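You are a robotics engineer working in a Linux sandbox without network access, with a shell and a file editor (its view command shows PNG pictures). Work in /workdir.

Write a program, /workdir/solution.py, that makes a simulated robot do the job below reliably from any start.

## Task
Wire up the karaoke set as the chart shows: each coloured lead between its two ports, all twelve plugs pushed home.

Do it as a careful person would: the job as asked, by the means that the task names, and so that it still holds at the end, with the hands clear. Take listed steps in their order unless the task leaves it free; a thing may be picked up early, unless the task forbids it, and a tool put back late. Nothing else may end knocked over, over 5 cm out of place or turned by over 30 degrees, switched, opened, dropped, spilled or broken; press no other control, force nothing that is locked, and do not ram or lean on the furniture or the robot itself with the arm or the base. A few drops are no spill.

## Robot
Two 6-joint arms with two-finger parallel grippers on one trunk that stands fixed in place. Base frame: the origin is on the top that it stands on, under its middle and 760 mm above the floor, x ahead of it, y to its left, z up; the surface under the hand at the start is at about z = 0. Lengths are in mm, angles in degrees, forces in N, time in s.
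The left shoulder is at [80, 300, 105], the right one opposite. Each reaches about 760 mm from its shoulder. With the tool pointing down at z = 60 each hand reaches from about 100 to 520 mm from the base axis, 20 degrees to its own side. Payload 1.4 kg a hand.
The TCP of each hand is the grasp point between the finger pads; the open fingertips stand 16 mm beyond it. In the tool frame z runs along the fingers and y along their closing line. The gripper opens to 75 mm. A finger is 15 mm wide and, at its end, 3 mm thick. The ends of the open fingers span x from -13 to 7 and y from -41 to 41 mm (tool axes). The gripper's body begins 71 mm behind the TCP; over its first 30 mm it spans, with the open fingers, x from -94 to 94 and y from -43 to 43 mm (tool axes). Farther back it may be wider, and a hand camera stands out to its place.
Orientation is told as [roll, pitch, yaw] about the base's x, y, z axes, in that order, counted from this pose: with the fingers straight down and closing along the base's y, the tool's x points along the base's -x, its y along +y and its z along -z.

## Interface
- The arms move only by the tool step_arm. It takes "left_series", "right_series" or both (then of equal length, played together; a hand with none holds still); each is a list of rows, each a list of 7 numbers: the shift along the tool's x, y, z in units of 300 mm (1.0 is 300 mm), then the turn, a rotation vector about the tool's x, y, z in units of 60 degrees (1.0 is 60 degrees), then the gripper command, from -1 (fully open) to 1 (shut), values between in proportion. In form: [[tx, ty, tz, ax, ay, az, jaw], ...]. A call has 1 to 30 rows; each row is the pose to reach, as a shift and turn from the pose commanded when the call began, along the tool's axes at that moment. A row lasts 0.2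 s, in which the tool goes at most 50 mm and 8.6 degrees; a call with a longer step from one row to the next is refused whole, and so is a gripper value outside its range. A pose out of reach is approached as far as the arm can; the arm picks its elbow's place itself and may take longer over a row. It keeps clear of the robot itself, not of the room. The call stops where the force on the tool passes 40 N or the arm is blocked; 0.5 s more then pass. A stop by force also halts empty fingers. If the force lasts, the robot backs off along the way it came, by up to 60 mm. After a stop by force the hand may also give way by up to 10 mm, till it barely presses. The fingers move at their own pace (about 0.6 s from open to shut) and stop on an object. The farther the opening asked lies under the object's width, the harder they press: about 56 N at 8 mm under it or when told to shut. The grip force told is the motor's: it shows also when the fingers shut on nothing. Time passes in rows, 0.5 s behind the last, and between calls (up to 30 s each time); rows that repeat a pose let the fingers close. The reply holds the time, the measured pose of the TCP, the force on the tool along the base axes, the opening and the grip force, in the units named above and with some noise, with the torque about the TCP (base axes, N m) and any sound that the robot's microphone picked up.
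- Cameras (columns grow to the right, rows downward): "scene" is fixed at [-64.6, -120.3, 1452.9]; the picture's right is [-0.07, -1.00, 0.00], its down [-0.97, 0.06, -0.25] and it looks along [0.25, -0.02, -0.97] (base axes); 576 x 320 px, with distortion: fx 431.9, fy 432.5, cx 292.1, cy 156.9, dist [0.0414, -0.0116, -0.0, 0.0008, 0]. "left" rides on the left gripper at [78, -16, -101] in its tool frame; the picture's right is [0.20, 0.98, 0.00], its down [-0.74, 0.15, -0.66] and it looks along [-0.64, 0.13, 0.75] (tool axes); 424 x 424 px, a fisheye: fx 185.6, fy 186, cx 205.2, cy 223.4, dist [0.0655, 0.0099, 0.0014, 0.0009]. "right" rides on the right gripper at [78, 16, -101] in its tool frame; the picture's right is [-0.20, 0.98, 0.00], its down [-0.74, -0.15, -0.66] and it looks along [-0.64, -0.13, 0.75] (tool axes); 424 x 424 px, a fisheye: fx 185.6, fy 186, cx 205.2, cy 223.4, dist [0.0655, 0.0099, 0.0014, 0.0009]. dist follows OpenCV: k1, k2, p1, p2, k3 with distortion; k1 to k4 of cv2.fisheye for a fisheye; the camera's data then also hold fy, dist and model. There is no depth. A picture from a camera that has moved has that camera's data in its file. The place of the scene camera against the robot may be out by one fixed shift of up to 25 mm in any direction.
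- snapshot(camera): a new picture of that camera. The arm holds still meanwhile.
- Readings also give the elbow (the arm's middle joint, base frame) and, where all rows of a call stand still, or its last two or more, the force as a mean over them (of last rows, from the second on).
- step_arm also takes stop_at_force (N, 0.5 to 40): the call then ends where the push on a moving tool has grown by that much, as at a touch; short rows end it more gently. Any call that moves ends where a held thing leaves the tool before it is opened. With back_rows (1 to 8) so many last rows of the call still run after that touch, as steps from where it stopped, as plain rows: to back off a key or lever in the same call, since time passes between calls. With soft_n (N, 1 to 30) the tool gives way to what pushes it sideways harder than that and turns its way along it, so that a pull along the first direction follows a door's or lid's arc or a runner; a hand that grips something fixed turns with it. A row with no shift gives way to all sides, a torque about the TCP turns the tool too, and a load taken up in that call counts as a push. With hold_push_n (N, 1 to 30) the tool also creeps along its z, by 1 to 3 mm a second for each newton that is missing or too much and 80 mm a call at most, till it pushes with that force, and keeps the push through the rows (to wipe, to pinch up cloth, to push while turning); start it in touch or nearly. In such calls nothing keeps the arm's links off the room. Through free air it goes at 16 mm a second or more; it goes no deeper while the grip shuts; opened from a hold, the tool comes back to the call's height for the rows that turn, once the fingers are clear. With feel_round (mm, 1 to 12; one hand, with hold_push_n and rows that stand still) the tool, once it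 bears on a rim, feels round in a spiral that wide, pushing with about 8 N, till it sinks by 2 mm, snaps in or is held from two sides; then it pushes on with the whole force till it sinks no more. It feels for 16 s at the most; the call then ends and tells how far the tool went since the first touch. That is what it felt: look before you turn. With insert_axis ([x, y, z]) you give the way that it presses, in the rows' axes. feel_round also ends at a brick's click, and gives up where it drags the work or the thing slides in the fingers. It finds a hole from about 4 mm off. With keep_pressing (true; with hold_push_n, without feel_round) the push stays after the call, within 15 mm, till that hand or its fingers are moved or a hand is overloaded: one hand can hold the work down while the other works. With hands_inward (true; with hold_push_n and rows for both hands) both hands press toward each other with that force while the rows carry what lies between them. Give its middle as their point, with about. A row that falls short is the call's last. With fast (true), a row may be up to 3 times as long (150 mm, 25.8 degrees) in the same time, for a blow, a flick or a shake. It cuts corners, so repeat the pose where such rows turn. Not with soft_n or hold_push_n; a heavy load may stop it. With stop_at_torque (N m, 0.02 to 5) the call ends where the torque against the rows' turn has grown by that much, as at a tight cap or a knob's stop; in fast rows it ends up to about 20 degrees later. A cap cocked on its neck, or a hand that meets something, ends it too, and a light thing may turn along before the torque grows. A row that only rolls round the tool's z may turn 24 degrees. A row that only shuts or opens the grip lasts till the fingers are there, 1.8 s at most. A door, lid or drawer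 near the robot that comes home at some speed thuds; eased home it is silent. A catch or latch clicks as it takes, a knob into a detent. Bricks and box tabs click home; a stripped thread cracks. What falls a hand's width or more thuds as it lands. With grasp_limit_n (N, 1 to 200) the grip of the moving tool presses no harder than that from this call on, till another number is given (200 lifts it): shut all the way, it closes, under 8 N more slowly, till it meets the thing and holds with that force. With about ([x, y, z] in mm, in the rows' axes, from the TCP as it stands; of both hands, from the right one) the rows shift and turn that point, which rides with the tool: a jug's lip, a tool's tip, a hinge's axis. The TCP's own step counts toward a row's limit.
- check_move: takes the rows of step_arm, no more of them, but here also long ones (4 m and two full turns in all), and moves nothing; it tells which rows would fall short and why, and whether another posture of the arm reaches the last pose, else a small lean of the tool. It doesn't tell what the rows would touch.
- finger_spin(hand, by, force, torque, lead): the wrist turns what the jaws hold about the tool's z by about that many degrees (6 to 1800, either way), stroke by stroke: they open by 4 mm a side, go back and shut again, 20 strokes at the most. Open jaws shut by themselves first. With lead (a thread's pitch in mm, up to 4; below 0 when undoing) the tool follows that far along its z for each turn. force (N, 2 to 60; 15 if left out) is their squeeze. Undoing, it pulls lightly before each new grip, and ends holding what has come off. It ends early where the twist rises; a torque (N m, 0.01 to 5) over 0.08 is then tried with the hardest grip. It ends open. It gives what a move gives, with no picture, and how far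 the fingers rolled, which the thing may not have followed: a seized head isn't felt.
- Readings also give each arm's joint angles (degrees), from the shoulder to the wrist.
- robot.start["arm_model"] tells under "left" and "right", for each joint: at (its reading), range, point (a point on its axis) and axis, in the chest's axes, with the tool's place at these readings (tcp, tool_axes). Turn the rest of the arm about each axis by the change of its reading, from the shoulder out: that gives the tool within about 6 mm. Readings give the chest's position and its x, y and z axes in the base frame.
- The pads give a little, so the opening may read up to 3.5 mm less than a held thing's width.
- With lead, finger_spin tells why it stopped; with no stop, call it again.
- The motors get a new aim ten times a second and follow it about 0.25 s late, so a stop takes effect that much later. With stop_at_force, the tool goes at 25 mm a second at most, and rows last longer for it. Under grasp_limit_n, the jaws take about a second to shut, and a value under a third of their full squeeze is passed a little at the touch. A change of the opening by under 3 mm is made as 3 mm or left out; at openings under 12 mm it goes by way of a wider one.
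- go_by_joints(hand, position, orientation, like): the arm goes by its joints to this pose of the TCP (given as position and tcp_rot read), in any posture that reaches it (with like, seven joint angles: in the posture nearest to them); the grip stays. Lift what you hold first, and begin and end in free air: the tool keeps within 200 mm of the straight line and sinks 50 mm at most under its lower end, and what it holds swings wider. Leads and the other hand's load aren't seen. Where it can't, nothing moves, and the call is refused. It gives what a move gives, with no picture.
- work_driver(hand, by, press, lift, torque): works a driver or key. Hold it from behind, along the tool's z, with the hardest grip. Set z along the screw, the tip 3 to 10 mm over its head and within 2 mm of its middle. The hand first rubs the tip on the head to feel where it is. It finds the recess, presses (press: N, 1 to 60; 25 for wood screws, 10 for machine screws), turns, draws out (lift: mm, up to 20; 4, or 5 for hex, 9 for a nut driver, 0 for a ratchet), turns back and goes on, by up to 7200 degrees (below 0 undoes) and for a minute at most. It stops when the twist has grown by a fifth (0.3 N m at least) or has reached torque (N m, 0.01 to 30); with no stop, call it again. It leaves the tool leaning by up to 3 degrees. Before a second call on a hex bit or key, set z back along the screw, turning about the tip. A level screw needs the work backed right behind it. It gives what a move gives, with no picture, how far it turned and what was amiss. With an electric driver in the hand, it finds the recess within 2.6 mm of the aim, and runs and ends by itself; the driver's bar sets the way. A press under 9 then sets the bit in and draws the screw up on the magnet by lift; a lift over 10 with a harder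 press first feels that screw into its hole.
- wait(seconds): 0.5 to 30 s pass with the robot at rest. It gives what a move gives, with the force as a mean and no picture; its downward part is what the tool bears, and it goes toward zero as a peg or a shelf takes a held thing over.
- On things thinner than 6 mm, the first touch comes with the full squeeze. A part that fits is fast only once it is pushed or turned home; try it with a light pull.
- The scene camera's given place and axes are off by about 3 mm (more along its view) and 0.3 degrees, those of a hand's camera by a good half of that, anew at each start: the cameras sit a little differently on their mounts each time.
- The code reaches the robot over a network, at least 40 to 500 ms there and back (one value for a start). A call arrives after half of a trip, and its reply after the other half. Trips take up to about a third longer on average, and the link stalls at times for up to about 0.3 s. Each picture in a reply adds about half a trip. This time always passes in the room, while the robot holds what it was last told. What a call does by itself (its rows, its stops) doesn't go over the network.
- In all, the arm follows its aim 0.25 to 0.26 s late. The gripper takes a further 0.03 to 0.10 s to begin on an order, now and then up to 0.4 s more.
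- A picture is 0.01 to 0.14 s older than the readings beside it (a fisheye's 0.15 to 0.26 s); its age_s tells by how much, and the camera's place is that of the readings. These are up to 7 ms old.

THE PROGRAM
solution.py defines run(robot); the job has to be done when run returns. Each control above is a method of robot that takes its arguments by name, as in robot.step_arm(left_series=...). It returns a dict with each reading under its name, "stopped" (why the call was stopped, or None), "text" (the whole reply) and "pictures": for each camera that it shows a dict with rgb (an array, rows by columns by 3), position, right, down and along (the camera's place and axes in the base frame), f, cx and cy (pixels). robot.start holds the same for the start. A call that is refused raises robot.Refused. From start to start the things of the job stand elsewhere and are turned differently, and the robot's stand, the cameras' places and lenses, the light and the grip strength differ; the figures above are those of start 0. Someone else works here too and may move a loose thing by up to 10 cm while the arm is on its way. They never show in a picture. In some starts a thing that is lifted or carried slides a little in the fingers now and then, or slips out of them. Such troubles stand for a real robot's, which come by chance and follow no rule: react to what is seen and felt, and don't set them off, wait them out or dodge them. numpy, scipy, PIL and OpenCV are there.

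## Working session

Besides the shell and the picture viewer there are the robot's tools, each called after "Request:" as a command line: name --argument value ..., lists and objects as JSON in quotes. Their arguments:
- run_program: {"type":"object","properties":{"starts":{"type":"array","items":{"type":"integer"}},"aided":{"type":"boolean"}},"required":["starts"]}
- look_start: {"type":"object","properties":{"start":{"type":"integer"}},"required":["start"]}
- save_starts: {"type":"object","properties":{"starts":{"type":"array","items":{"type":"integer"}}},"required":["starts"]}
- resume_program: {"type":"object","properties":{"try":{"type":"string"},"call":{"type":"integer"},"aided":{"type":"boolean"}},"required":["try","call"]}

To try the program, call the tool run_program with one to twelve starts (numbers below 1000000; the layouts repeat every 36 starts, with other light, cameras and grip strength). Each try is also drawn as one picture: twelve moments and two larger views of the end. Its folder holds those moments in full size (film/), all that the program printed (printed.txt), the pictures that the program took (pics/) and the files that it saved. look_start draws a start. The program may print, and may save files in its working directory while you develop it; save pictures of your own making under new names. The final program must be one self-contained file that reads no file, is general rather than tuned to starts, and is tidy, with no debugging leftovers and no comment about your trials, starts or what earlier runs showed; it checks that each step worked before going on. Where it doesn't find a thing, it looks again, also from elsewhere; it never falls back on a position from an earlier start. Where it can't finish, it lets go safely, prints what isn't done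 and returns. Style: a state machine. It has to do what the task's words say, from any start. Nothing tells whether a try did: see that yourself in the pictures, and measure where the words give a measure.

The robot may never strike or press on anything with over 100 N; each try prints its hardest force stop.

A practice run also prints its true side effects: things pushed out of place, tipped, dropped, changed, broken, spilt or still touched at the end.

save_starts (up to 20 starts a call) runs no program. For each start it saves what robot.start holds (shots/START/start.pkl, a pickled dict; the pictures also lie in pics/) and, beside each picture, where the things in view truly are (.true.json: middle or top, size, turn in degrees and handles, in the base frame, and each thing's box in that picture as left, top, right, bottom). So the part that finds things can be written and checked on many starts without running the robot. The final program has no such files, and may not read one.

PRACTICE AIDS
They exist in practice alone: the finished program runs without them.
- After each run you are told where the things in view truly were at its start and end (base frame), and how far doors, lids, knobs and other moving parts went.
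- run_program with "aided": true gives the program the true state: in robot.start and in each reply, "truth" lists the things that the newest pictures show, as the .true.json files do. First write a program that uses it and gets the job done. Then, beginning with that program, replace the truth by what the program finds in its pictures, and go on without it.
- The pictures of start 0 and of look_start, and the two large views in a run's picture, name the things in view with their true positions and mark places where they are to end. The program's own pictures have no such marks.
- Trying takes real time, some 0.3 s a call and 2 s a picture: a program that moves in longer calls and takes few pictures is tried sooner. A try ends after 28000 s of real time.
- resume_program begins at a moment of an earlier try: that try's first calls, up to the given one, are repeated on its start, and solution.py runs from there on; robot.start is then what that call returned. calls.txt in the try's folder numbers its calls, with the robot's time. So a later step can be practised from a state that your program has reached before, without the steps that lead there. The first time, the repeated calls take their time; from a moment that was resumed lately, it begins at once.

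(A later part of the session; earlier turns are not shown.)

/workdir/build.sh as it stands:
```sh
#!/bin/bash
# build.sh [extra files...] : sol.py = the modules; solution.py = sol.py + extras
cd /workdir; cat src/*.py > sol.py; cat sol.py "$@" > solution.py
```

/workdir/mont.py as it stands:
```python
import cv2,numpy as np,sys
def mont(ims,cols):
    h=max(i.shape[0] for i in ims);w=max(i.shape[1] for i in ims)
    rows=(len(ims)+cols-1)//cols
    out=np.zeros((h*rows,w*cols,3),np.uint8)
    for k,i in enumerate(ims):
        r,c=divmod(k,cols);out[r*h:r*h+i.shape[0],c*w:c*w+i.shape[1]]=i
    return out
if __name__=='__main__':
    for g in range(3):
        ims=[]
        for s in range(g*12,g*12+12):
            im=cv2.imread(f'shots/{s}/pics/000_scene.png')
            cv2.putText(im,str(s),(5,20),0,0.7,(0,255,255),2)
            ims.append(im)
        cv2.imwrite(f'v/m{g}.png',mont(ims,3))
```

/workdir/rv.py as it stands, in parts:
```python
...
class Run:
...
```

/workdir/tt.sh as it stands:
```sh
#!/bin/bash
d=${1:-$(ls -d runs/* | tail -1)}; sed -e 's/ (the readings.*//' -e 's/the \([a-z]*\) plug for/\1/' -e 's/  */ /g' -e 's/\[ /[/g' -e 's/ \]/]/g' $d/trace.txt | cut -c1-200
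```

Request:
run_program --starts '[38,42,48,49,57,67]'

```text
start 38: the program ran to its end; ended at 1244 s after 689 calls; force stops 0; side effects: none; picture: runs/055_start38/film.png
truly, at the start (base frame, mm): blue lead middle [201.0, 105.0, 4.0]; blue plug middle [292.0, -121.0, 8.0], turned -95.0 degrees; blue plug middle [302.0, 320.0, 8.0], turned -93.0 degrees; yellow lead middle [206.0, 108.0, 4.0]; yellow plug middle [293.0, -71.0, 8.0], turned -90.0 degrees; yellow plug middle [281.0, 276.0, 8.0], turned -97.0 degrees; green lead middle [204.0, 111.0, 4.0]; green plug middle [271.0, -21.0, 8.0], turned -89.0 degrees; green plug middle [288.0, 235.0, 8.0], turned -99.0 degrees; purple lead middle [184.0, -386.0, 4.0]; purple plug middle [261.0, -255.0, 6.0], turned -92.0 degrees; purple plug middle [240.0, -525.0, 6.0], turned -94.0 degrees; red lead middle [181.0, -400.0, 3.0]; red plug middle [262.0, -222.0, 6.0], turned -88.0 degrees; red plug middle [263.0, -577.0, 6.0], turned -90.0 degrees; orange lead middle [174.0, -410.0, 3.0]
truly, at the end (base frame, mm): blue lead middle [267.0, 96.0, 10.0]; blue plug middle [352.0, -50.0, 30.0], turned -90.0 degrees; blue plug middle [432.0, 238.0, 30.0], turned -91.0 degrees; yellow lead middle [264.0, 51.0, 14.0]; yellow plug middle [352.0, -90.0, 30.0], turned -90.0 degrees; yellow plug middle [397.0, 108.0, 30.0], turned -87.0 degrees; green lead middle [275.0, -29.0, 15.0]; green plug middle [352.0, -130.0, 30.0], turned -90.0 degrees; green plug middle [400.0, 49.0, 30.0], turned -87.0 degrees; purple lead middle [294.0, -276.0, 20.0]; purple plug middle [344.0, -170.0, 30.0], turned -90.0 degrees; purple plug middle [424.0, -345.0, 30.0], turned -89.0 degrees; red lead middle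 [282.0, -348.0, 13.0]; red plug middle [344.0, -210.0, 30.0], turned -90.0 degrees; red plug middle [424.0, -405.0, 30.0], turned -90.0 degrees; orange lead middle [259.0, -402.0, 9.0]

start 42: the program ran to its end; ended at 1337 s after 722 calls; force stops 0; side effects: none; picture: runs/055_start42/film.png
truly, at the start (base frame, mm): blue lead middle [183.0, 115.0, 3.0]; blue plug middle [283.0, -108.0, 8.0], turned -92.0 degrees; blue plug middle [296.0, 332.0, 8.0], turned -91.0 degrees; yellow lead middle [209.0, 115.0, 3.0]; yellow plug middle [286.0, -68.0, 8.0], turned -94.0 degrees; yellow plug middle [309.0, 286.0, 8.0], turned -94.0 degrees; green lead middle [184.0, 121.0, 6.0]; green plug middle [240.0, -13.0, 8.0], turned -91.0 degrees; green plug middle [282.0, 248.0, 8.0], turned -93.0 degrees; purple lead middle [209.0, -402.0, 2.0]; purple plug middle [281.0, -271.0, 6.0], turned -93.0 degrees; purple plug middle [267.0, -540.0, 6.0], turned -93.0 degrees; red lead middle [160.0, -395.0, 4.0]; red plug middle [252.0, -226.0, 6.0], turned -95.0 degrees; red plug middle [240.0, -566.0, 6.0], turned -87.0 degrees; orange lead middle [172.0, -411.0, 3.0]
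truly, at the end (base frame, mm): blue lead middle [243.0, 105.0, 9.0]; blue plug middle [352.0, -50.0, 30.0], turned -90.0 degrees; blue plug middle [431.0, 237.0, 30.0], turned -91.0 degrees; yellow lead middle [255.0, 34.0, 13.0]; yellow plug middle [352.0, -90.0, 30.0], turned -90.0 degrees; yellow plug middle [407.0, 105.0, 30.0], turned -89.0 degrees; green lead middle [278.0, -35.0, 19.0]; green plug middle [352.0, -130.0, 30.0], turned -90.0 degrees; green plug middle [408.0, 45.0, 30.0], turned -89.0 degrees; purple lead middle [297.0, -272.0, 16.0]; purple plug middle [344.0, -170.0, 30.0], turned -91.0 degrees; purple plug middle [428.0, -349.0, 30.0], turned -86.0 degrees; red lead middle [271.0, -333.0, 12.0]; red plug middle [344.0, -210.0, 30.0], turned -90.0 degrees; red plug middle [432.0, -409.0, 30.0], turned -87.0 degrees; orange lead middle [248.0, -402.0, 9.0]

start 48: the program ran to its end; ended at 1436 s after 879 calls; force stops 0; side effects: none; picture: runs/055_start48/film.png
truly, at the start (base frame, mm): blue lead middle [138.0, 109.0, 3.0]; blue plug middle [236.0, -113.0, 8.0], turned -91.0 degrees; blue plug middle [246.0, 326.0, 8.0], turned -91.0 degrees; yellow lead middle [186.0, 102.0, 3.0]; yellow plug middle [277.0, -74.0, 8.0], turned -89.0 degrees; yellow plug middle [272.0, 281.0, 8.0], turned -89.0 degrees; green lead middle [219.0, 106.0, 3.0]; green plug middle [295.0, -28.0, 8.0], turned -89.0 degrees; green plug middle [290.0, 242.0, 8.0], turned -89.0 degrees; purple lead middle [203.0, -409.0, 2.0]; purple plug middle [255.0, -269.0, 6.0], turned -84.0 degrees; purple plug middle [282.0, -537.0, 6.0], turned -84.0 degrees; red lead middle [154.0, -413.0, 2.0]; red plug middle [234.0, -235.0, 6.0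], turned -90.0 degrees; red plug middle [235.0, -590.0, 6.0], turned -90.0 degrees; orange lead middle [129.0, -411.0, 3.0]
truly, at the end (base frame, mm): blue lead middle [242.0, 103.0, 10.0]; blue plug middle [352.0, -50.0, 30.0], turned -90.0 degrees; blue plug middle [431.0, 238.0, 30.0], turned -92.0 degrees; yellow lead middle [229.0, 34.0, 12.0]; yellow plug middle [352.0, -90.0, 30.0], turned -90.0 degrees; yellow plug middle [355.0, 117.0, 30.0], turned -92.0 degrees; green lead middle [250.0, -36.0, 18.0]; green plug middle [352.0, -130.0, 30.0], turned -90.0 degrees; green plug middle [353.0, 57.0, 30.0], turned -92.0 degrees; purple lead middle [293.0, -269.0, 18.0]; purple plug middle [344.0, -169.0, 30.0], turned -91.0 degrees; purple plug middle [424.0, -345.0, 30.0], turned -89.0 degrees; red lead middle [265.0, -328.0, 12.0]; red plug middle [343.0, -209.0, 30.0], turned -91.0 degrees; red plug middle [424.0, -405.0, 30.0], turned -90.0 degrees; orange lead middle [254.0, -404.0, 9.0]

start 49: the program ran to its end; ended at 1570 s after 804 calls; force stops 0; side effects: none; picture: runs/055_start49/film.png
truly, at the start (base frame, mm): blue lead middle [143.0, 106.0, 3.0]; blue plug middle [243.0, -116.0, 8.0], turned -91.0 degrees; blue plug middle [251.0, 324.0, 8.0], turned -91.0 degrees; yellow lead middle [193.0, 108.0, 3.0]; yellow plug middle [273.0, -73.0, 8.0], turned -93.0 degrees; yellow plug middle [290.0, 282.0, 8.0], turned -93.0 degrees; green lead middle [234.0, 114.0, 3.0]; green plug middle [299.0, -26.0, 8.0], turned -94.0 degrees; green plug middle [316.0, 244.0, 8.0], turned -94.0 degrees; purple lead middle [213.0, -382.0, 4.0]; purple plug middle [285.0, -257.0, 6.0], turned -97.0 degrees; purple plug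 middle [286.0, -501.0, 6.0], turned -78.0 degrees; red lead middle [206.0, -400.0, 3.0]; red plug middle [282.0, -225.0, 6.0], turned -91.0 degrees; red plug middle [281.0, -580.0, 6.0], turned -92.0 degrees; orange lead middle [185.0, -408.0, 3.0]
truly, at the end (base frame, mm): blue lead middle [245.0, 111.0, 10.0]; blue plug middle [352.0, -50.0, 30.0], turned -90.0 degrees; blue plug middle [432.0, 237.0, 30.0], turned -90.0 degrees; yellow lead middle [251.0, 27.0, 12.0]; yellow plug middle [352.0, -90.0, 30.0], turned -90.0 degrees; yellow plug middle [406.0, 108.0, 30.0], turned -87.0 degrees; green lead middle [279.0, -34.0, 17.0]; green plug middle [352.0, -130.0, 30.0], turned -90.0 degrees; green plug middle [409.0, 48.0, 30.0], turned -87.0 degrees; purple lead middle [294.0, -276.0, 20.0]; purple plug middle [344.0, -170.0, 30.0], turned -90.0 degrees; purple plug middle [424.0, -345.0, 30.0], turned -89.0 degrees; red lead middle [283.0, -348.0, 13.0]; red plug middle [344.0, -210.0, 30.0], turned -90.0 degrees; red plug middle [424.0, -405.0, 30.0], turned -90.0 degrees; orange lead middle [263.0, -391.0, 9.0]

start 57: the program ran to its end; ended at 1454 s after 801 calls; force stops 1, the hardest at 40 N; side effects: none; picture: runs/055_start57/film.png
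truly, at the start (base frame, mm): blue lead middle [154.0, 113.0, 3.0]; blue plug middle [242.0, -114.0, 8.0], turned -94.0 degrees; blue plug middle [271.0, 325.0, 8.0], turned -94.0 degrees; yellow lead middle [202.0, 103.0, 3.0]; yellow plug middle [290.0, -75.0, 8.0], turned -90.0 degrees; yellow plug middle [290.0, 280.0, 8.0], turned -90.0 degrees; green lead middle [226.0, 109.0, 3.0]; green plug middle [306.0, -23.0, 8.0], turned -87.0 degrees; green plug middle [294.0, 247.0, 8.0], turned -87.0 degrees; purple lead middle [185.0, -400.0, 5.0]; purple plug middle [266.0, -260.0, 6.0], turned -83.0 degrees; purple plug middle [233.0, -527.0, 7.0], turned -82.0 degrees; red lead middle [183.0, -398.0, 2.0]; red plug middle [260.0, -220.0, 6.0], turned -88.0 degrees; red plug middle [269.0, -574.0, 6.0], turned -90.0 degrees; orange lead middle [138.0, -404.0, 3.0]
truly, at the end (base frame, mm): blue lead middle [243.0, 107.0, 10.0]; blue plug middle [352.0, -50.0, 30.0], turned -90.0 degrees; blue plug middle [431.0, 238.0, 30.0], turned -91.0 degrees; yellow lead middle [259.0, 31.0, 11.0]; yellow plug middle [352.0, -90.0, 30.0], turned -90.0 degrees; yellow plug middle [415.0, 99.0, 30.0], turned -85.0 degrees; green lead middle [284.0, -37.0, 19.0]; green plug middle [352.0, -130.0, 30.0], turned -90.0 degrees; green plug middle [420.0, 39.0, 30.0], turned -85.0 degrees; purple lead middle [294.0, -270.0, 16.0]; purple plug middle [344.0, -170.0, 30.0], turned -91.0 degrees; purple plug middle [425.0, -346.0, 30.0], turned -89.0 degrees; red lead middle [267.0, -329.0, 11.0]; red plug middle [344.0, -210.0, 30.0], turned -90.0 degrees; red plug middle [425.0, -406.0, 30.0], turned -89.0 degrees; orange lead middle [245.0, -398.0, 10.0]
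While at 'pick': the right arm was stopped: stopped in row 1 (right hand): the force on the tool passed its limit at 40 N (the readings are from after the stop); the commanded pose is now the measured one

start 67: the program ran to its end; ended at 1291 s after 821 calls; force stops 0; side effects: none; picture: runs/055_start67/film.png
truly, at the start (base frame, mm): blue lead middle [163.0, 116.0, 3.0]; blue plug middle [261.0, -106.0, 8.0], turned -91.0 degrees; blue plug middle [271.0, 334.0, 8.0], turned -91.0 degrees; yellow lead middle [195.0, 115.0, 3.0]; yellow plug middle [278.0, -65.0, 8.0], turned -92.0 degrees; yellow plug middle [289.0, 289.0, 8.0], turned -92.0 degrees; green lead middle [210.0, 109.0, 3.0]; green plug middle [290.0, -23.0, 8.0], turned -87.0 degrees; green plug middle [278.0, 247.0, 8.0], turned -87.0 degrees; purple lead middle [202.0, -416.0, 2.0]; purple plug middle [257.0, -276.0, 6.0], turned -85.0 degrees; purple plug middle [279.0, -545.0, 6.0], turned -85.0 degrees; red lead middle [179.0, -398.0, 2.0]; red plug middle [261.0, -221.0, 6.0], turned -90.0 degrees; red plug middle [259.0, -576.0, 6.0], turned -90.0 degrees; orange lead middle [158.0, -389.0, 3.0]
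truly, at the end (base frame, mm): blue lead middle [244.0, 109.0, 9.0]; blue plug middle [352.0, -50.0, 30.0], turned -90.0 degrees; blue plug middle [430.0, 237.0, 30.0], turned -92.0 degrees; yellow lead middle [264.0, 27.0, 13.0]; yellow plug middle [352.0, -90.0, 30.0], turned -90.0 degrees; yellow plug middle [431.0, 108.0, 30.0], turned -90.0 degrees; green lead middle [295.0, -26.0, 16.0]; green plug middle [352.0, -130.0, 30.0], turned -90.0 degrees; green plug middle [431.0, 48.0, 30.0], turned -89.0 degrees; purple lead middle [293.0, -269.0, 18.0]; purple plug middle [344.0, -170.0, 30.0], turned -91.0 degrees; purple plug middle [424.0, -345.0, 30.0], turned -90.0 degrees; red lead middle [266.0, -329.0, 12.0]; red plug middle [344.0, -210.0, 30.0], turned -90.0 degrees; red plug middle [424.0, -405.0, 30.0], turned -90.0 degrees; orange lead middle [253.0, -404.0, 10.0]
```

```bash
cd /workdir; cat ts.sh; for s in 38 42 48 49 57 67; do echo == $s; ./ts.sh runs/055_start$s | cut -c1-220; done; ./tt.sh runs/055_start57 | grep -n -B8 -A8 "passed its limit" | cut -c1-200 | head -60
```

```text
#!/bin/bash
./tt.sh $1 | grep -vE "gap|CARRY|ENTER|T[0-9]|None snap|seen .* miss|P[23]\.|hold|PUSH|VERIFY|press|LOCATE|LAY_DOWN|measure.* True [0-9.]* seen -?[01]\..* True" | awk '/^ [a-z][a-z]\(/{if(n++)next} {print}' | cut -c1-190
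== 38
 0 SURVEY None None
 34 TAKE_STOCK None None
 34 LEFT(438,233,-0.3) MICS(405,77,3.3) MIXER(360,-152,0.3) MUSIC(441,-377,-0.1) RIGHT(473,-531,-2.9) 
 bl(293,320,-4) ye(273,278,-5) gr(279,235,-10) gr(263,-23,0) ye(287,-73,-1) bl(284,-123,-5) or(270,-193,-1) re(263,-225,2) pu(262,-256,0) pu(241,-527,-3) re(266,-579,-0) or(271,-633,-0)
 38 PICK yellow MIXER MIC 1 right tilt 46 0 15 8.0 [284.2 -72.1 6.3 -2. 0.2] spot None
 82 PICK blue MIXER OUT L right tilt 46 0 15 8.0 [283.9 -124.4 7. -0.6 5.3] spot None
 126 PICK green MIXER MIC 2 right tilt 46 0 15 8.0 [278.3 -30.5 7.4 0.2 11.6] spot None
 181 PICK purple MIXER MUSIC L right tilt 20 0 15 0 [261.3 -258.1 5.3 -1.4 -2.1] spot [310. -330.1]
 208 PICK red MIXER MUSIC R right tilt 20 0 15 7 [261.7 -225.2 4.5 -2.7 8.8] spot [325. -297.2]
 226 PICK orange MIXER OUT R right tilt 46 0 15 8.0 [269.4 -192.5 6.5 -2. 0.2] spot None
 272 PICK red MIXER MUSIC R right tilt 46 0 15 8.0 [319.5 -303.5 5. -1.8 -32.1] spot None
 312 PICK purple MIXER MUSIC L right tilt 46 0 15 8.0 [306.9 -328.6 4.5 -3.1 -41.5] spot None
 355 PICK purple MUSIC L right tilt 46 0 15 8.0 [242.4 -464.6 5.7 -0.6 -38.3] spot None
 390 note MUSIC True [447.4 -376.9 29.5 1.2] [442.5 -376.2 28.7 0.5 -0.1 1.]
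 399 PICK green MICS B left tilt 46 0 15 8.0 [246.6 170.4 7.3 -0.4 42.6] spot None
 447 PICK red MUSIC R right tilt 46 0 15 8.0 [259.7 -576.6 4.7 -2.2 -17.1] spot None
 481 note MUSIC True [447.9 -377.1 29.3 0.3] [442.8 -376.6 27.9 0.1 -0.3 0.4]
 489 PICK yellow MICS A left tilt 39 0 15 8.0 [273.3 265.7 7. -0.6 9.2] spot None
 541 PICK orange RIGHT IN right tilt 46 0 15 8.0 [268.5 -635.5 6.5 -2.1 10.4] spot None
 583 note RIGHT True [479.3 -533.1 29.1 -2.9] [472.6 -531.6 28. -0.2 0.5 -1.6]
 596 PICK blue LEFT IN left tilt 20 0 15 0 [293.6 319.4 7. -1.1 2.5] spot [370. 259.4]
 614 PICK blue LEFT IN left tilt 46 0 15 8.0 [365.9 260.5 7.4 -0.2 -28.2] spot None
 686 FINISH orange RIGHT IN right
 689 LEFT(439,238,-2.5) MICS(406,77,3.3) MIXER(360,-151,0.4) MUSIC(442,-378,0.8) RIGHT(473,-534,-2.1) 
 
 689 real time 4198
== 42
 0 SURVEY None None
 34 TAKE_STOCK None None
 34 LEFT(436,233,0.4) MICS(414,73,0.8) MIXER(358,-152,0.2) MUSIC(444,-380,3.6) RIGHT(446,-535,-1.1) 
 bl(286,334,0) ye(299,288,-3) gr(272,249,-5) gr(230,-15,-2) ye(276,-70,-4) bl(274,-110,-2) or(262,-193,0) re(251,-229,-5) pu(280,-272,-3) pu(266,-543,-2) re(240,-569,4) or(266,-633,-0)
 44 PICK purple MIXER MUSIC L right tilt 20 0 0 0 [279.7 -272.7 5.6 -1. -2.9] spot [310. -332.7]
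 68 PICK red MIXER MUSIC R right tilt 20 0 0 0 [251.5 -228.1 4.7 -2.2 -4.6] spot [310. -288.1]
 88 PICK orange MIXER OUT R right tilt 39 0 15 8.0 [261.4 -192. 8.4 1.3 0.7] spot None
 130 PICK red MIXER MUSIC R right tilt 46 0 15 8.0 [303.7 -291.8 4.5 -3.2 -18.8] spot None
 168 PICK purple MIXER MUSIC L right tilt 46 0 15 8.0 [308.1 -334.2 5.4 -1.3 -19.6] spot None
 218 PICK green MIXER MIC 2 right tilt 20 0 15 0 [228.7 -14.7 7. -0.6 1.6] spot [250. 21.3]
 242 PICK yellow MIXER MIC 1 right tilt 20 0 15 0 [275.8 -69.7 7.5 -0.5 -4.] spot [295. -9.7]
 261 PICK blue MIXER OUT L right tilt 46 0 15 8.0 [272.5 -109.7 8.1 1.5 -2.] spot None
 308 PICK yellow MIXER MIC 1 right tilt 46 0 15 8.0 [292.7 -15.4 7. -1.2 15.5] spot None
 350 PICK green MIXER MIC 2 right tilt 46 0 15 8.0 [304. -3.1 7.1 -0.4 20.3] spot None
 399 PICK green MICS B left tilt 46 0 15 8.0 [270.9 159.8 7.5 -0.5 32.3] spot None
 452 PICK purple MUSIC L right tilt 46 0 15 8.0 [265.9 -475.6 5.4 -1. -42.3] spot None
 486 measure L True 0.0 seen -2.0 sharp 0.15 True [445.9 -379.6 4.5]
 492 PICK yellow MICS A left tilt 46 0 15 8.0 [291.6 278.3 7.6 -0.5 17.6] spot None
 540 PICK red MUSIC R right tilt 46 -5 15 8.0 [238.6 -573.9 4.7 -2.1 -14.3] spot None
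 580 PICK orange RIGHT IN right tilt 46 0 15 8.0 [263.5 -634.3 6.5 -2. 0.8] spot None
 618 note RIGHT True [452.6 -537.3 29.4 -0.3] [447. -534.6 29.5 -0.2 -0.2 1.1]
 631 PICK blue LEFT IN left tilt 20 0 15 0 [285.2 331.3 7.7 -0.3 -7.] spot [355. 283.3]
 649 PICK blue LEFT IN left tilt 46 0 15 8.0 [352.1 281.8 7.8 0.5 -19.6] spot None
 707 measure MUSIC L True 0.0 seen -2.1 sharp 0.22 True [359.1 -150.1 0.4]
 719 FINISH orange RIGHT IN right
 722 LEFT(436,236,-1.8) MICS(413,72,1.4) MIXER(359,-151,0.4) MUSIC(446,-381,4.4) RIGHT(447,-537,1.1) 
 
 722 real time 3959
== 48
 0 SURVEY None None
 34 TAKE_STOCK None None
 34 LEFT(440,234,-0.4) MICS(362,84,-1.8) MIXER(362,-151,0.3) MUSIC(443,-377,0.4) RIGHT(466,-536,-5.2) 
 bl(237,325,1) ye(264,280,3) gr(282,241,0) gr(290,-29,1) ye(270,-76,0) bl(229,-115,-1) or(228,-194,-1) re(236,-238,-2) pu(257,-271,7) pu(285,-540,6) re(239,-593,-0) or(226,-634,-0)
 38 PICK yellow MIXER MIC 1 right tilt 46 0 15 8.0 [268.6 -75. 7.1 -1.1 1.1] spot None
 101 PICK purple MIXER MUSIC L right tilt 0 0 15 0 [256.2 -270.7 5.3 -1.1 5.2] spot [325. -330.7]
 132 PICK red MIXER MUSIC R right tilt 20 0 15 0 [235.9 -236.9 4.3 -2.1 0.] spot [310. -284.9]
 150 PICK orange MIXER OUT R right tilt 46 0 15 8.0 [226.5 -192.7 7.3 -0. -1.2] spot None
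 196 PICK red MIXER MUSIC R right tilt 46 0 15 8.0 [306.8 -287.6 5. -2.2 -10.4] spot None
 232 note MIXER True [366.7 -150. 31.3 -0.2] [361.8 -151.1 30. -0. -0. -0.1]
 236 PICK purple MIXER MUSIC L right tilt 46 0 15 8.0 [324.7 -333.6 4.5 -3.7 -12.8] spot None
 283 PICK green MIXER MIC 2 right tilt 20 0 15 0 [286.4 -27.9 6.1 -2.7 1.1] spot [280. 20.1]
 301 PICK blue MIXER OUT L right tilt 46 0 15 8.0 [228.7 -114.2 8. 1. -1.] spot None
 343 PICK green MIXER MIC 2 right tilt 46 0 15 8.0 [277.4 15.5 7.1 -0.6 3.3] spot None
 392 PICK green MICS B left tilt 46 0 15 8.0 [276.9 157.6 6.7 -1.7 25.2] spot None
 443 PICK yellow MICS A left tilt 20 0 15 0 [261.6 269.8 6.2 -3. 17.5] spot [325. 185.8]
 461 PICK yellow MICS A left tilt 46 0 15 8.0 [323.5 190.6 5.5 -4. -24.8] spot None
 630 PICK blue LEFT IN left tilt -15 0 15 0 [236.6 325.4 6.6 -1.2 -1.1] spot [310. 337.4]
 648 PICK blue LEFT IN left tilt 46 0 15 8.0 [310. 335.8 6.8 -1.2 0.8] spot None
 700 PICK red MUSIC R right tilt 20 0 15 0 [238. -591. 4.4 -2.6 -26.3] spot [385. -507.]
 718 PICK purple MUSIC L right tilt 46 0 15 8.0 [282.6 -475.7 5.1 -1.9 -40.] spot None
 758 note MUSIC True [449.1 -377.1 29.5 1.1] [443.7 -376. 28.8 0.5 -0.3 1.2]
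 762 PICK red MUSIC R right tilt 46 0 15 8.0 [374.8 -508.6 5.1 -2.2 19.9] spot None
 800 note MUSIC True [449.7 -377.4 29.7 0.6] [444.5 -376.8 28.2 0. -0. 0.2]
 804 PICK orange RIGHT IN right tilt 46 0 15 8.0 [222.9 -635.3 7.4 -0.6 3.3] spot None
 848 note RIGHT True [472. -537.3 30.5 -4.4] [465.8 -535.3 28.7 -0.3 0.4 -3.2]
 876 FINISH red MIXER MUSIC R right
 879 LEFT(438,236,-2.3) MICS(362,84,-1.7) MIXER(362,-150,0.2) MUSIC(443,-377,1.1) RIGHT(466,-535,-3.2) 
 
 879 real time 4369
== 49
 0 SURVEY None None
 34 TAKE_STOCK None None
 34 LEFT(439,235,-0.8) MICS(416,82,2.0) MIXER(361,-150,0.5) MUSIC(442,-374,0.6) RIGHT(485,-523,-14.5) 
 bl(241,325,-2) ye(282,284,-0) gr(309,245,-2) gr(295,-27,-3) ye(267,-74,-2) bl(236,-117,-1) or(294,-195,-3) re(284,-223,3) pu(286,-256,-6) pu(289,-502,14) re(286,-581,-2) or(274,-633,-2)
 38 PICK yellow MIXER MIC 1 right tilt 46 0 15 8.0 [265. -73.5 7.3 0.1 -1.8] spot None
 86 PICK blue MIXER OUT L right tilt 46 0 15 8.0 [235.3 -117.3 6.6 -0.7 -1.6] spot None
 130 PICK green MIXER MIC 2 right tilt 46 0 15 8.0 [291.6 -27.2 6.8 -0.7 -2.5] spot None
 182 PICK purple MIXER MUSIC L right tilt 20 0 15 0 [285.8 -258. 5. -1.6 -5.4] spot [310. -330.]
 206 PICK red MIXER MUSIC R right tilt 20 0 15 0 [282. -228. 5.4 -0.5 8.6] spot [310. -288.]
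 225 PICK orange MIXER OUT R right tilt 46 0 15 8.0 [292.3 -193.8 6.8 -0.8 -3.5] spot None
 269 PICK red MIXER MUSIC R right tilt 46 0 15 8.0 [307.9 -287.4 3.7 -4.7 -18.6] spot None
 310 PICK purple MIXER MUSIC L right tilt 46 0 15 8.0 [303.9 -329. 5.3 -1.5 -24.2] spot None
 339 BACK_OFF purple MIXER MUSIC L right
 366 measure MUSIC L True 0.0 seen -2.6 sharp 0.23 True [362.2 -150.7 0.4]
 370 PICK purple MUSIC L right tilt 46 0 15 8.0 [279.3 -466.4 4.9 -1.4 -32.2] spot None
 406 note MUSIC True [448.1 -376.8 28.7 0.8] [443.6 -374.8 27. 0.6 0.2 1.2]
 415 PICK green MICS B left tilt 46 0 15 8.0 [290.5 158.9 6.9 -1.5 22.] spot None
 459 PICK red MUSIC R right tilt 46 0 15 8.0 [283.4 -580.3 3.8 -4.7 -17.8] spot None
 503 PICK yellow MICS A left tilt 46 0 15 8.0 [281. 273.6 6.8 -2.2 14.7] spot None
 547 PICK orange RIGHT IN right tilt 46 0 15 8.0 [270.2 -637. 6.1 -2.2 11.] spot None
 587 note RIGHT True [489.6 -528.6 27.7 -13.7] [484.6 -525.7 26. -0.3 0.4 -12.9]
 713 PICK blue LEFT IN left tilt 0 0 15 0 [242.3 325.9 6.4 -1.8 -5.1] spot [310. 337.9]
 731 PICK blue LEFT IN left tilt 46 0 15 8.0 [308.2 336.8 6.7 -1.6 -3.2] spot None
 771 note LEFT True [443.2 236.8 29.3 -0.5] [438.8 238.3 28.9 -0.3 -0.1 -2.2]
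 801 FINISH orange RIGHT IN right
 804 LEFT(439,238,-2.2) MICS(415,78,3.3) MIXER(362,-150,0.6) MUSIC(444,-376,0.9) RIGHT(484,-527,-14.2) 
 
 804 real time 4427
== 57
 0 SURVEY None None
 34 TAKE_STOCK None None
 34 LEFT(443,232,-0.7) MICS(428,67,4.4) MIXER(361,-152,-0.4) MUSIC(441,-378,-0.7) RIGHT(445,-540,-6.2) 
 bl(266,325,-4) ye(284,278,-1) gr(288,246,4) gr(301,-26,2) ye(284,-77,-1) bl(236,-115,-4) or(235,-186,-1) re(262,-222,2) pu(267,-263,5) pu(234,-529,7) re(270,-576,-0) or(232,-626,-0)
 47 PICK red MIXER MUSIC R right tilt 20 0 15 0 [260.7 -220.7 5. -1.6 2.] spot [295. -220.7]
 65 PICK red MIXER MUSIC R right tilt 46 0 15 8.0 [292.3 -223.2 5. -1.9 -0.8] spot None
 103 PICK yellow MIXER MIC 1 right tilt 46 0 15 8.0 [281.6 -75.6 7.7 0.3 0.6] spot None
 147 PICK blue MIXER OUT L right tilt 46 0 15 8.0 [235. -114.6 8.2 1.5 -4.5] spot None
 193 PICK green MIXER MIC 2 right tilt 46 0 15 8.0 [299. -25.3 6.8 -0.9 1.9] spot None
 246 PICK purple MIXER MUSIC L right tilt 20 0 15 0 [269.9 -256.5 6. -0.2 -9.8] spot [310. -292.5]
 309 PICK orange MIXER OUT R right tilt 20 0 15 0 [234.1 -184.8 7.5 0.4 -0.4] spot [325. -328.8]
 327 PICK purple MIXER MUSIC L right tilt 46 0 15 8.0 [306.8 -292.6 5. -2.4 -6.8] spot None
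 335 ! stopped in row 1 (right hand): the force on the tool passed its limit at 40 N
 335 TROUBLE the right arm was stopped: stopped in row 1 (right hand): the force on the tool passed its limit at 40 N
 335 RECOVER purple MIXER MUSIC L right
 337 SEARCH purple MIXER MUSIC L right
 340 LEFT(443,232,-0.7) MICS(428,67,4.4) MIXER(362,-152,-0.6) MUSIC(441,-378,-0.7) RIGHT(445,-540,-6.2) 
 344 PICK purple MIXER MUSIC L right tilt 46 0 15 8.0 [308.2 -294.7 5. -2.1 -9.3] spot None
 382 PICK orange MIXER OUT R right tilt 46 0 15 8.0 [328.3 -317.2 6.2 -3.1 -37.1] spot None
 434 PICK green MICS B left tilt 46 -5 15 8.0 [278.5 164.9 6.7 -1.8 32.] spot None
 482 PICK purple MUSIC L right tilt 46 0 15 8.0 [247.2 -475.6 5.7 -0.4 -49.7] spot None
 528 PICK yellow MICS A left tilt 46 0 15 8.0 [284.2 270.5 7. -0.8 15.8] spot None
 578 PICK red MUSIC R right tilt 46 0 15 8.0 [265. -573.1 4.9 -2.1 -15.6] spot None
 607 BACK_OFF red MUSIC R right
 662 PICK blue LEFT IN left tilt 10 0 15 0 [265. 325.2 6.7 -2.3 -9.] spot [325. 289.2]
 680 PICK blue LEFT IN left tilt 46 0 15 8.0 [321.7 287.6 7.1 -0.7 -19.6] spot None
 728 PICK orange RIGHT IN right tilt 46 0 15 8.0 [230.1 -629.5 6.5 -0.8 15.8] spot None
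 770 note RIGHT True [451.9 -542.4 30.8 -6.1] [447.1 -539.9 29.4 -0.2 0.3 -4.5]
 784 measure A True 0.0 seen -2.0 sharp 0.16 True [427.2 66.9 4.6]
 798 FINISH red MIXER MUSIC R right
 801 LEFT(440,235,-2.9) MICS(427,67,4.6) MIXER(362,-151,-0.3) MUSIC(442,-378,0.6) RIGHT(447,-540,-4.5) 
 
 801 real time 4490
== 67
 0 SURVEY None None
 34 TAKE_STOCK None None
 34 LEFT(439,231,-0.7) MICS(436,82,-1.3) MIXER(360,-153,0.1) MUSIC(442,-379,-0.1) RIGHT(463,-528,-0.9) 
 bl(263,332,2) ye(281,288,0) gr(270,245,4) gr(282,-27,2) ye(271,-69,-2) bl(255,-110,-1) or(272,-182,-5) re(263,-226,-1) pu(260,-278,7) pu(283,-548,5) re(264,-579,1) or(239,-620,-5)
 53 PICK red MIXER MUSIC R right tilt 20 0 15 0 [262.5 -224.3 4.2 -3.4 -0.1] spot [295. -212.3]
 71 PICK red MIXER MUSIC R right tilt 46 0 15 8.0 [291.7 -215. 5. -1.9 -1.1] spot None
 113 PICK orange MIXER OUT R right tilt 46 0 15 8.0 [271.7 -180.3 7.2 -0.5 -5.4] spot None
 230 PICK purple MIXER MUSIC L right tilt 0 0 15 0 [258.1 -279.6 5.5 -0.5 4.6] spot [310. -327.6]
 249 PICK purple MIXER MUSIC L right tilt 46 0 15 8.0 [305.4 -327.9 5.2 -1.5 -8.5] spot None
 283 measure MUSIC L True 0.0 seen -2.5 sharp 0.25 True [361.5 -153.5 0.1]
 293 PICK green MIXER MIC 2 right tilt 20 0 15 0 [281. -26.2 7.3 -0.4 3.3] spot [295. 21.8]
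 317 PICK yellow MIXER MIC 1 right tilt 20 0 15 0 [271.5 -69.2 7.3 0.2 -1.6] spot [295. -21.2]
 335 PICK blue MIXER OUT L right tilt 46 0 15 8.0 [254.5 -109.5 7.1 -0.5 -0.3] spot None
 377 PICK yellow MIXER MIC 1 right tilt 46 0 15 8.0 [294.9 -27.2 5.7 -3.9 4.2] spot None
 427 PICK green MIXER MIC 2 right tilt 46 0 15 8.0 [294.3 13.5 7. -1. 17.7] spot None
 474 PICK purple MUSIC L right tilt 46 0 15 8.0 [278.6 -475.9 5.1 -1.5 -37.7] spot None
 510 measure L True 0.0 seen -2.2 sharp 0.12 True [442.4 -378.1 0.7]
 519 PICK green MICS B left tilt 46 0 15 8.0 [267.1 168. 6.4 -1.7 40.4] spot None
 563 PICK red MUSIC R right tilt 46 0 15 8.0 [260.9 -578.6 4.1 -3.7 -18.2] spot None
 605 PICK yellow MICS A left tilt 46 0 15 8.0 [275.8 275.3 6.9 -0.9 20.6] spot None
 649 PICK orange RIGHT IN right tilt 46 0 15 8.0 [236.7 -623.4 6.6 -0.9 13.6] spot None
 691 note RIGHT True [467.6 -528.8 30.2 -1.1] [463.1 -527.4 29.6 -0.3 -0. 0.7]
 728 PICK blue LEFT IN left tilt 10 0 15 0 [262.3 332. 6.4 -1.8 -1.] spot [325. 296.]
 746 PICK blue LEFT IN left tilt 46 0 15 8.0 [323. 293.9 5.9 -2.7 -15.9] spot None
 818 FINISH orange RIGHT IN right
 821 LEFT(438,234,-3.5) MICS(439,75,1.0) MIXER(361,-153,0.2) MUSIC(442,-379,0.7) RIGHT(463,-529,0.5) 
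 
 821 real time 4131
115- 253 hold [8.3 -0.5 -7.8 23.8 0.] 10.4 f [1. -1. 2.]
116- 254 LAY_DOWN purple MIXER MUSIC L right
117- 260 LOCATE orange MIXER OUT R right
118- 309 PICK orange MIXER OUT R right tilt 20 0 15 0 [234.1 -184.8 7.5 0.4 -0.4] spot [325. -328.8]
119- 316 hold [7.9 -0.5 -7.4 23.6 0.] 13.4 f [0. 1. 2.]
120- 317 LAY_DOWN orange MIXER OUT R right
121- 323 LOCATE purple MIXER MUSIC L right
122- 327 PICK purple MIXER MUSIC L right tilt 46 0 15 8.0 [306.8 -292.6 5. -2.4 -6.8] spot None
123: 335 ! stopped in row 1 (right hand): the force on the tool passed its limit at 40 N
124: 335 TROUBLE the right arm was stopped: stopped in row 1 (right hand): the force on the tool passed its limit at 40 N
125- 335 RECOVER purple MIXER MUSIC L right
126- 337 SEARCH purple MIXER MUSIC L right
127- 340 LEFT(443,232,-0.7) MICS(428,67,4.4) MIXER(362,-152,-0.6) MUSIC(441,-378,-0.7) RIGHT(445,-540,-6.2) 
128- bl(266,325,-4) ye(284,278,-1) gr(288,246,4) pu(307,-293,-10) or(322,-326,-18) pu(233,-530,11) re(265,-571,-18) or(232,-626,-0)
129- 340 LOCATE purple MIXER MUSIC L right
130- 344 PICK purple MIXER MUSIC L right tilt 46 0 15 8.0 [308.2 -294.7 5. -2.1 -9.3] spot None
131- 351 hold [16.3 -0.5 -9.3 -2. 0.] 10.5 f [0. 0. 2.]
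132- 352 CARRY purple MIXER MUSIC L right
```

View /workdir/runs/055_start57/film.png

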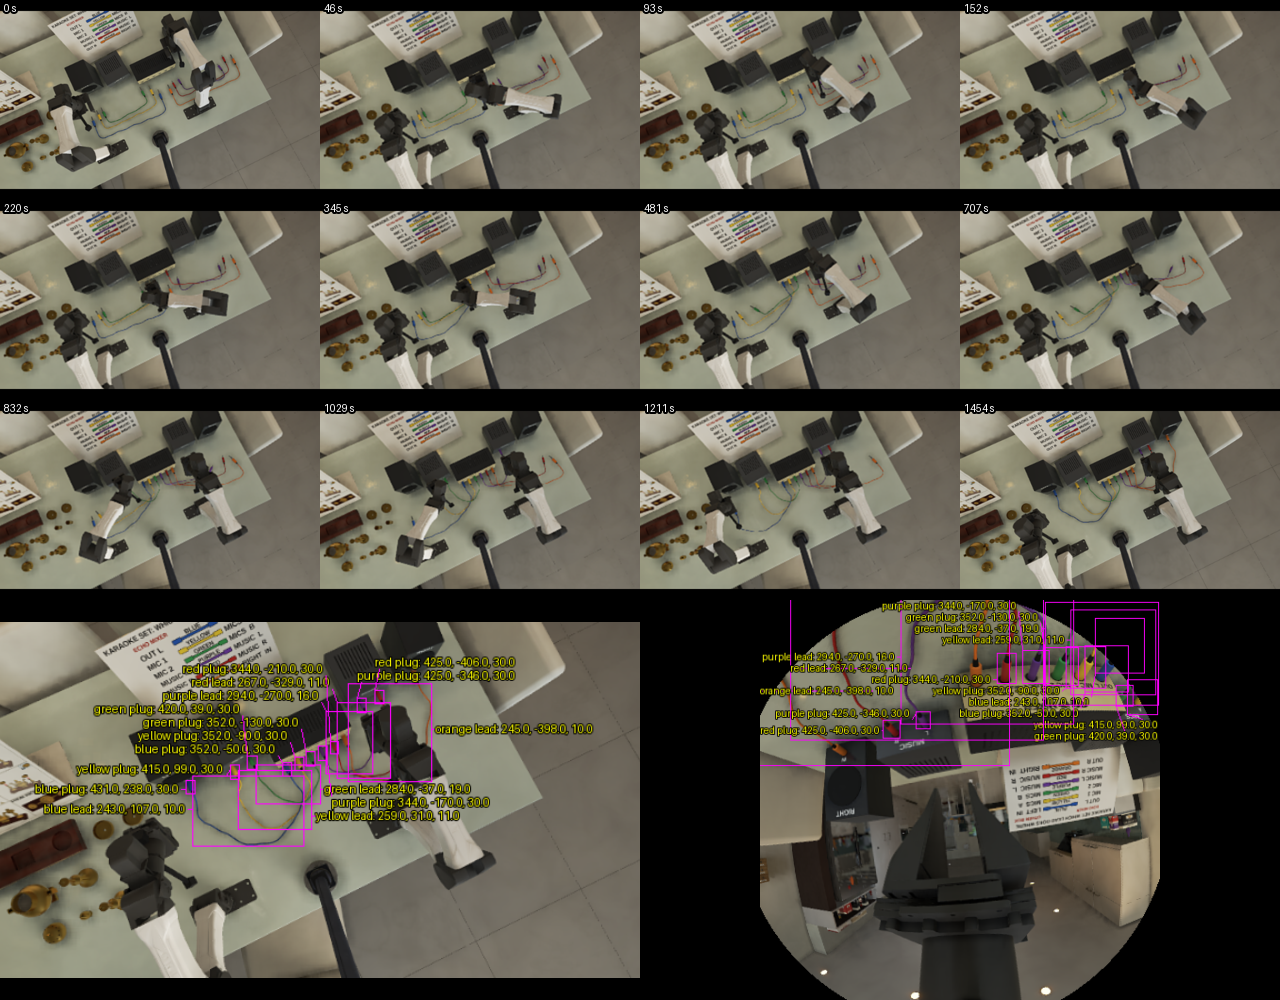

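```bash
cd /workdir; cat > t65.py <<'E'
from rv import *
R=Run('055_start57')
for c in range(327,338):
    n,k,o=R.L[c]
    print(c,n,len(k.get('right_series',[])),[round(r[6],2) for r in k.get('right_series',[])][-1:],o.get('right_position'),o.get('right_tcp_rot'),o.get('right_wrist_force'),o.get('right_width'),o.get('right_finger_force'),o.get('stopped'))
print(R.L[335][2]['text'])
E
python t65.py; python t34.py 055_start57 327 344; cat t34.py
```

```text
327 check_move 5 [0.33] None None None None None None
328 check_move 3 [0.33] None None None None None None
329 step_arm 11 [0.33] [290.2, -290.8, 51.6] [-1.3, -42.9, -2.7] [0.6, 0.0, 1.6] 24.5 0.1 None
330 snapshot 0 [] None None None None None None
331 check_move 5 [0.33] None None None None None None
332 step_arm 17 [0.33] [291.3, -291.2, 24.8] [-1.1, -41.7, -3.3] [0.8, 1.0, 0.6] 24.5 0.0 None
333 snapshot 0 [] None None None None None None
334 step_arm 8 [0.33] [290.7, -290.7, 7.4] [-1.2, -41.8, -3.5] [-4.8, -1.0, 6.1] 24.5 0.1 None
335 step_arm 1 [1.0] [293.7, -292.1, 8.2] [-1.2, -42.2, -3.9] [0.4, 0.8, -0.2] 10.2 56.0 stopped in row 1 (right hand): the force on the tool passed its limit at 40 N (the readings are from after the stop); the commanded pose is now the measured one
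336 step_arm 1 [0.33] [293.7, -291.8, 8.6] [-1.2, -42.2, -3.9] [-0.1, 0.4, 0.9] 25.2 0.1 None
337 step_arm 4 [0.33] [293.5, -291.7, 48.8] [-1.3, -42.0, -3.9] [0.1, -0.4, -1.7] 25.2 0.1 None
clock: 556.4
left_position: [290.2, 299.3, 201.9]
left_tcp_rot: [0.2, -44.1, 0.1]
left_wrist_force: [0.0, -0.5, -0.3]
left_mean force: [-0.06, -0.31, -0.24]
left_moment: [-0.02, -0.02, 0.03]
left_width: 25.2
left_finger_force: 0.0
left_joint angles: [0.6, -37.5, 0.0, 120.2, 53.3, 90.7, 0.5]
left_elbow: [-81.0, 301.0, 314.0]
right_position: [293.7, -292.1, 8.2]
right_tcp_rot: [-1.2, -42.2, -3.9]
right_wrist_force: [0.4, 0.8, -0.2]
right_mean force: [-3.35, -0.1, 4.64]
right_moment: [0.04, -0.02, -0.04]
right_width: 10.2
right_finger_force: 56.0
right_joint angles: [6.2, -31.6, 0.0, 162.1, 8.0, 98.0, 7.6]
right_elbow: [-57.9, -313.0, 330.0]
right joints allow a turn about the tool's z of: [110.0, -130.0]
chest position: [0.1, 0.1, 104.9]
chest axes: [[1.0, 0.0, 0.0], [0.0, 1.0, 0.0], [0.0, 0.0, 1.0]]
stops so far: 1, the hardest at 40 N
stopped in row 1 (right hand): the force on the tool passed its limit at 40 N (the readings are from after the stop); the commanded pose is now the measured one
330 [ 306.8 -292.6    5.    -2.4   -6.8] True [ 308.5 -293.3    8.6   -1.4   -7.5] tool [ 289.6 -290.9   62. ] lik 0.70
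333 [ 308.5 -293.3    8.6   -1.4   -7.5] True [ 309.4 -293.7    8.3   -1.2   -7.8] tool [ 291.8 -291.2   34.6] lik 0.65
   329 step_arm [290.2, -290.8, 51.6] [-1.3, -42.9, -2.7] [0.6, 0.0, 1.6] 24.5
   332 step_arm [291.3, -291.2, 24.8] [-1.1, -41.7, -3.3] [0.8, 1.0, 0.6] 24.5
   334 step_arm [290.7, -290.7, 7.4] [-1.2, -41.8, -3.5] [-4.8, -1.0, 6.1] 24.5
   335 step_arm [293.7, -292.1, 8.2] [-1.2, -42.2, -3.9] [0.4, 0.8, -0.2] 10.2
347 [ 308.2 -294.7    5.    -2.1   -9.3] True [ 309.  -293.7    8.8   -0.6   -9. ] tool [ 290.4 -290.8   60.3] lik 0.70
349 [ 309.  -293.7    8.8   -0.6   -9. ] True [ 310.6 -294.8    7.8    0.2   -9.1] tool [ 291.1 -291.4   32.3] lik 0.50
   346 step_arm [290.7, -291.0, 50.0] [-1.3, -42.2, -5.3] [1.9, -0.8, 1.2] 25.2
   348 step_arm [290.6, -291.6, 22.3] [-1.3, -42.4, -4.9] [-0.9, 0.2, -0.1] 25.2
   350 step_arm [292.7, -291.0, 7.2] [-1.5, -42.8, -5.0] [-1.5, -0.2, 6.5] 25.2
   351 step_arm [292.9, -291.3, 7.2] [-1.5, -42.9, -4.9] [0.3, 0.1, 2.5] 10.5
   352 step_arm [290.7, -291.8, 17.2] [-1.7, -42.4, -4.9] [0.6, -0.1, -2.5] 10.5
from rv import *
import sys
R=Run(sys.argv[1]); ims=[]
for c in map(int,sys.argv[2:]):
    j=R.state(c); p=copy.copy(j.plug); S=4
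    nxt=[x[0] for x in R.S if x[0]>c][0]
    for k in [k for k in R.snaps if c<k<=nxt]:
        v=R.view(k,j); im=canvas(v,S); b=p.pose.copy(); ok=p.track(v,8)
        a,o,t=p._outline(v,p.pose); dots(im,v.project(p.middle+a[:,None]*p.axis+o),S)
        ims.append(crop(im,v,p.middle,S,300)); print(k,b,ok,p.pose,'tool',v.tool_position,'lik %.2f'%p.likeness(v))
    for k in range(c,nxt+1):
        n,kw,o=R.L[k]
        if 'left_position' in o: print('  ',k,n,o[j.arm.side+'_position'],o[j.arm.side+'_tcp_rot'],o[j.arm.side+'_wrist_force'],o[j.arm.side+'_width'])
cv2.imwrite('v/a.png',mont(ims,2))
```

```bash
cd /workdir; ./build.sh; cmp sol.py solution.py && echo clean; grep -nE "open\(|pickle|import " solution.py; cp solution.py old/clean_v13.py; python -c "
import random; r=random.Random(); s=[r.randrange(1000,999999) for _ in range(9)]; print(s,[x%36 for x in s])"
```

```text
clean
2:import copy
3:import math
4:from functools import cache
5:from itertools import islice, product
7:import cv2
8:import numpy as np
9:from scipy.spatial.transform import Rotation
[302207, 310789, 134182, 296522, 664573, 363748, 403589, 712625, 686232] [23, 1, 10, 26, 13, 4, 29, 5, 0]
```

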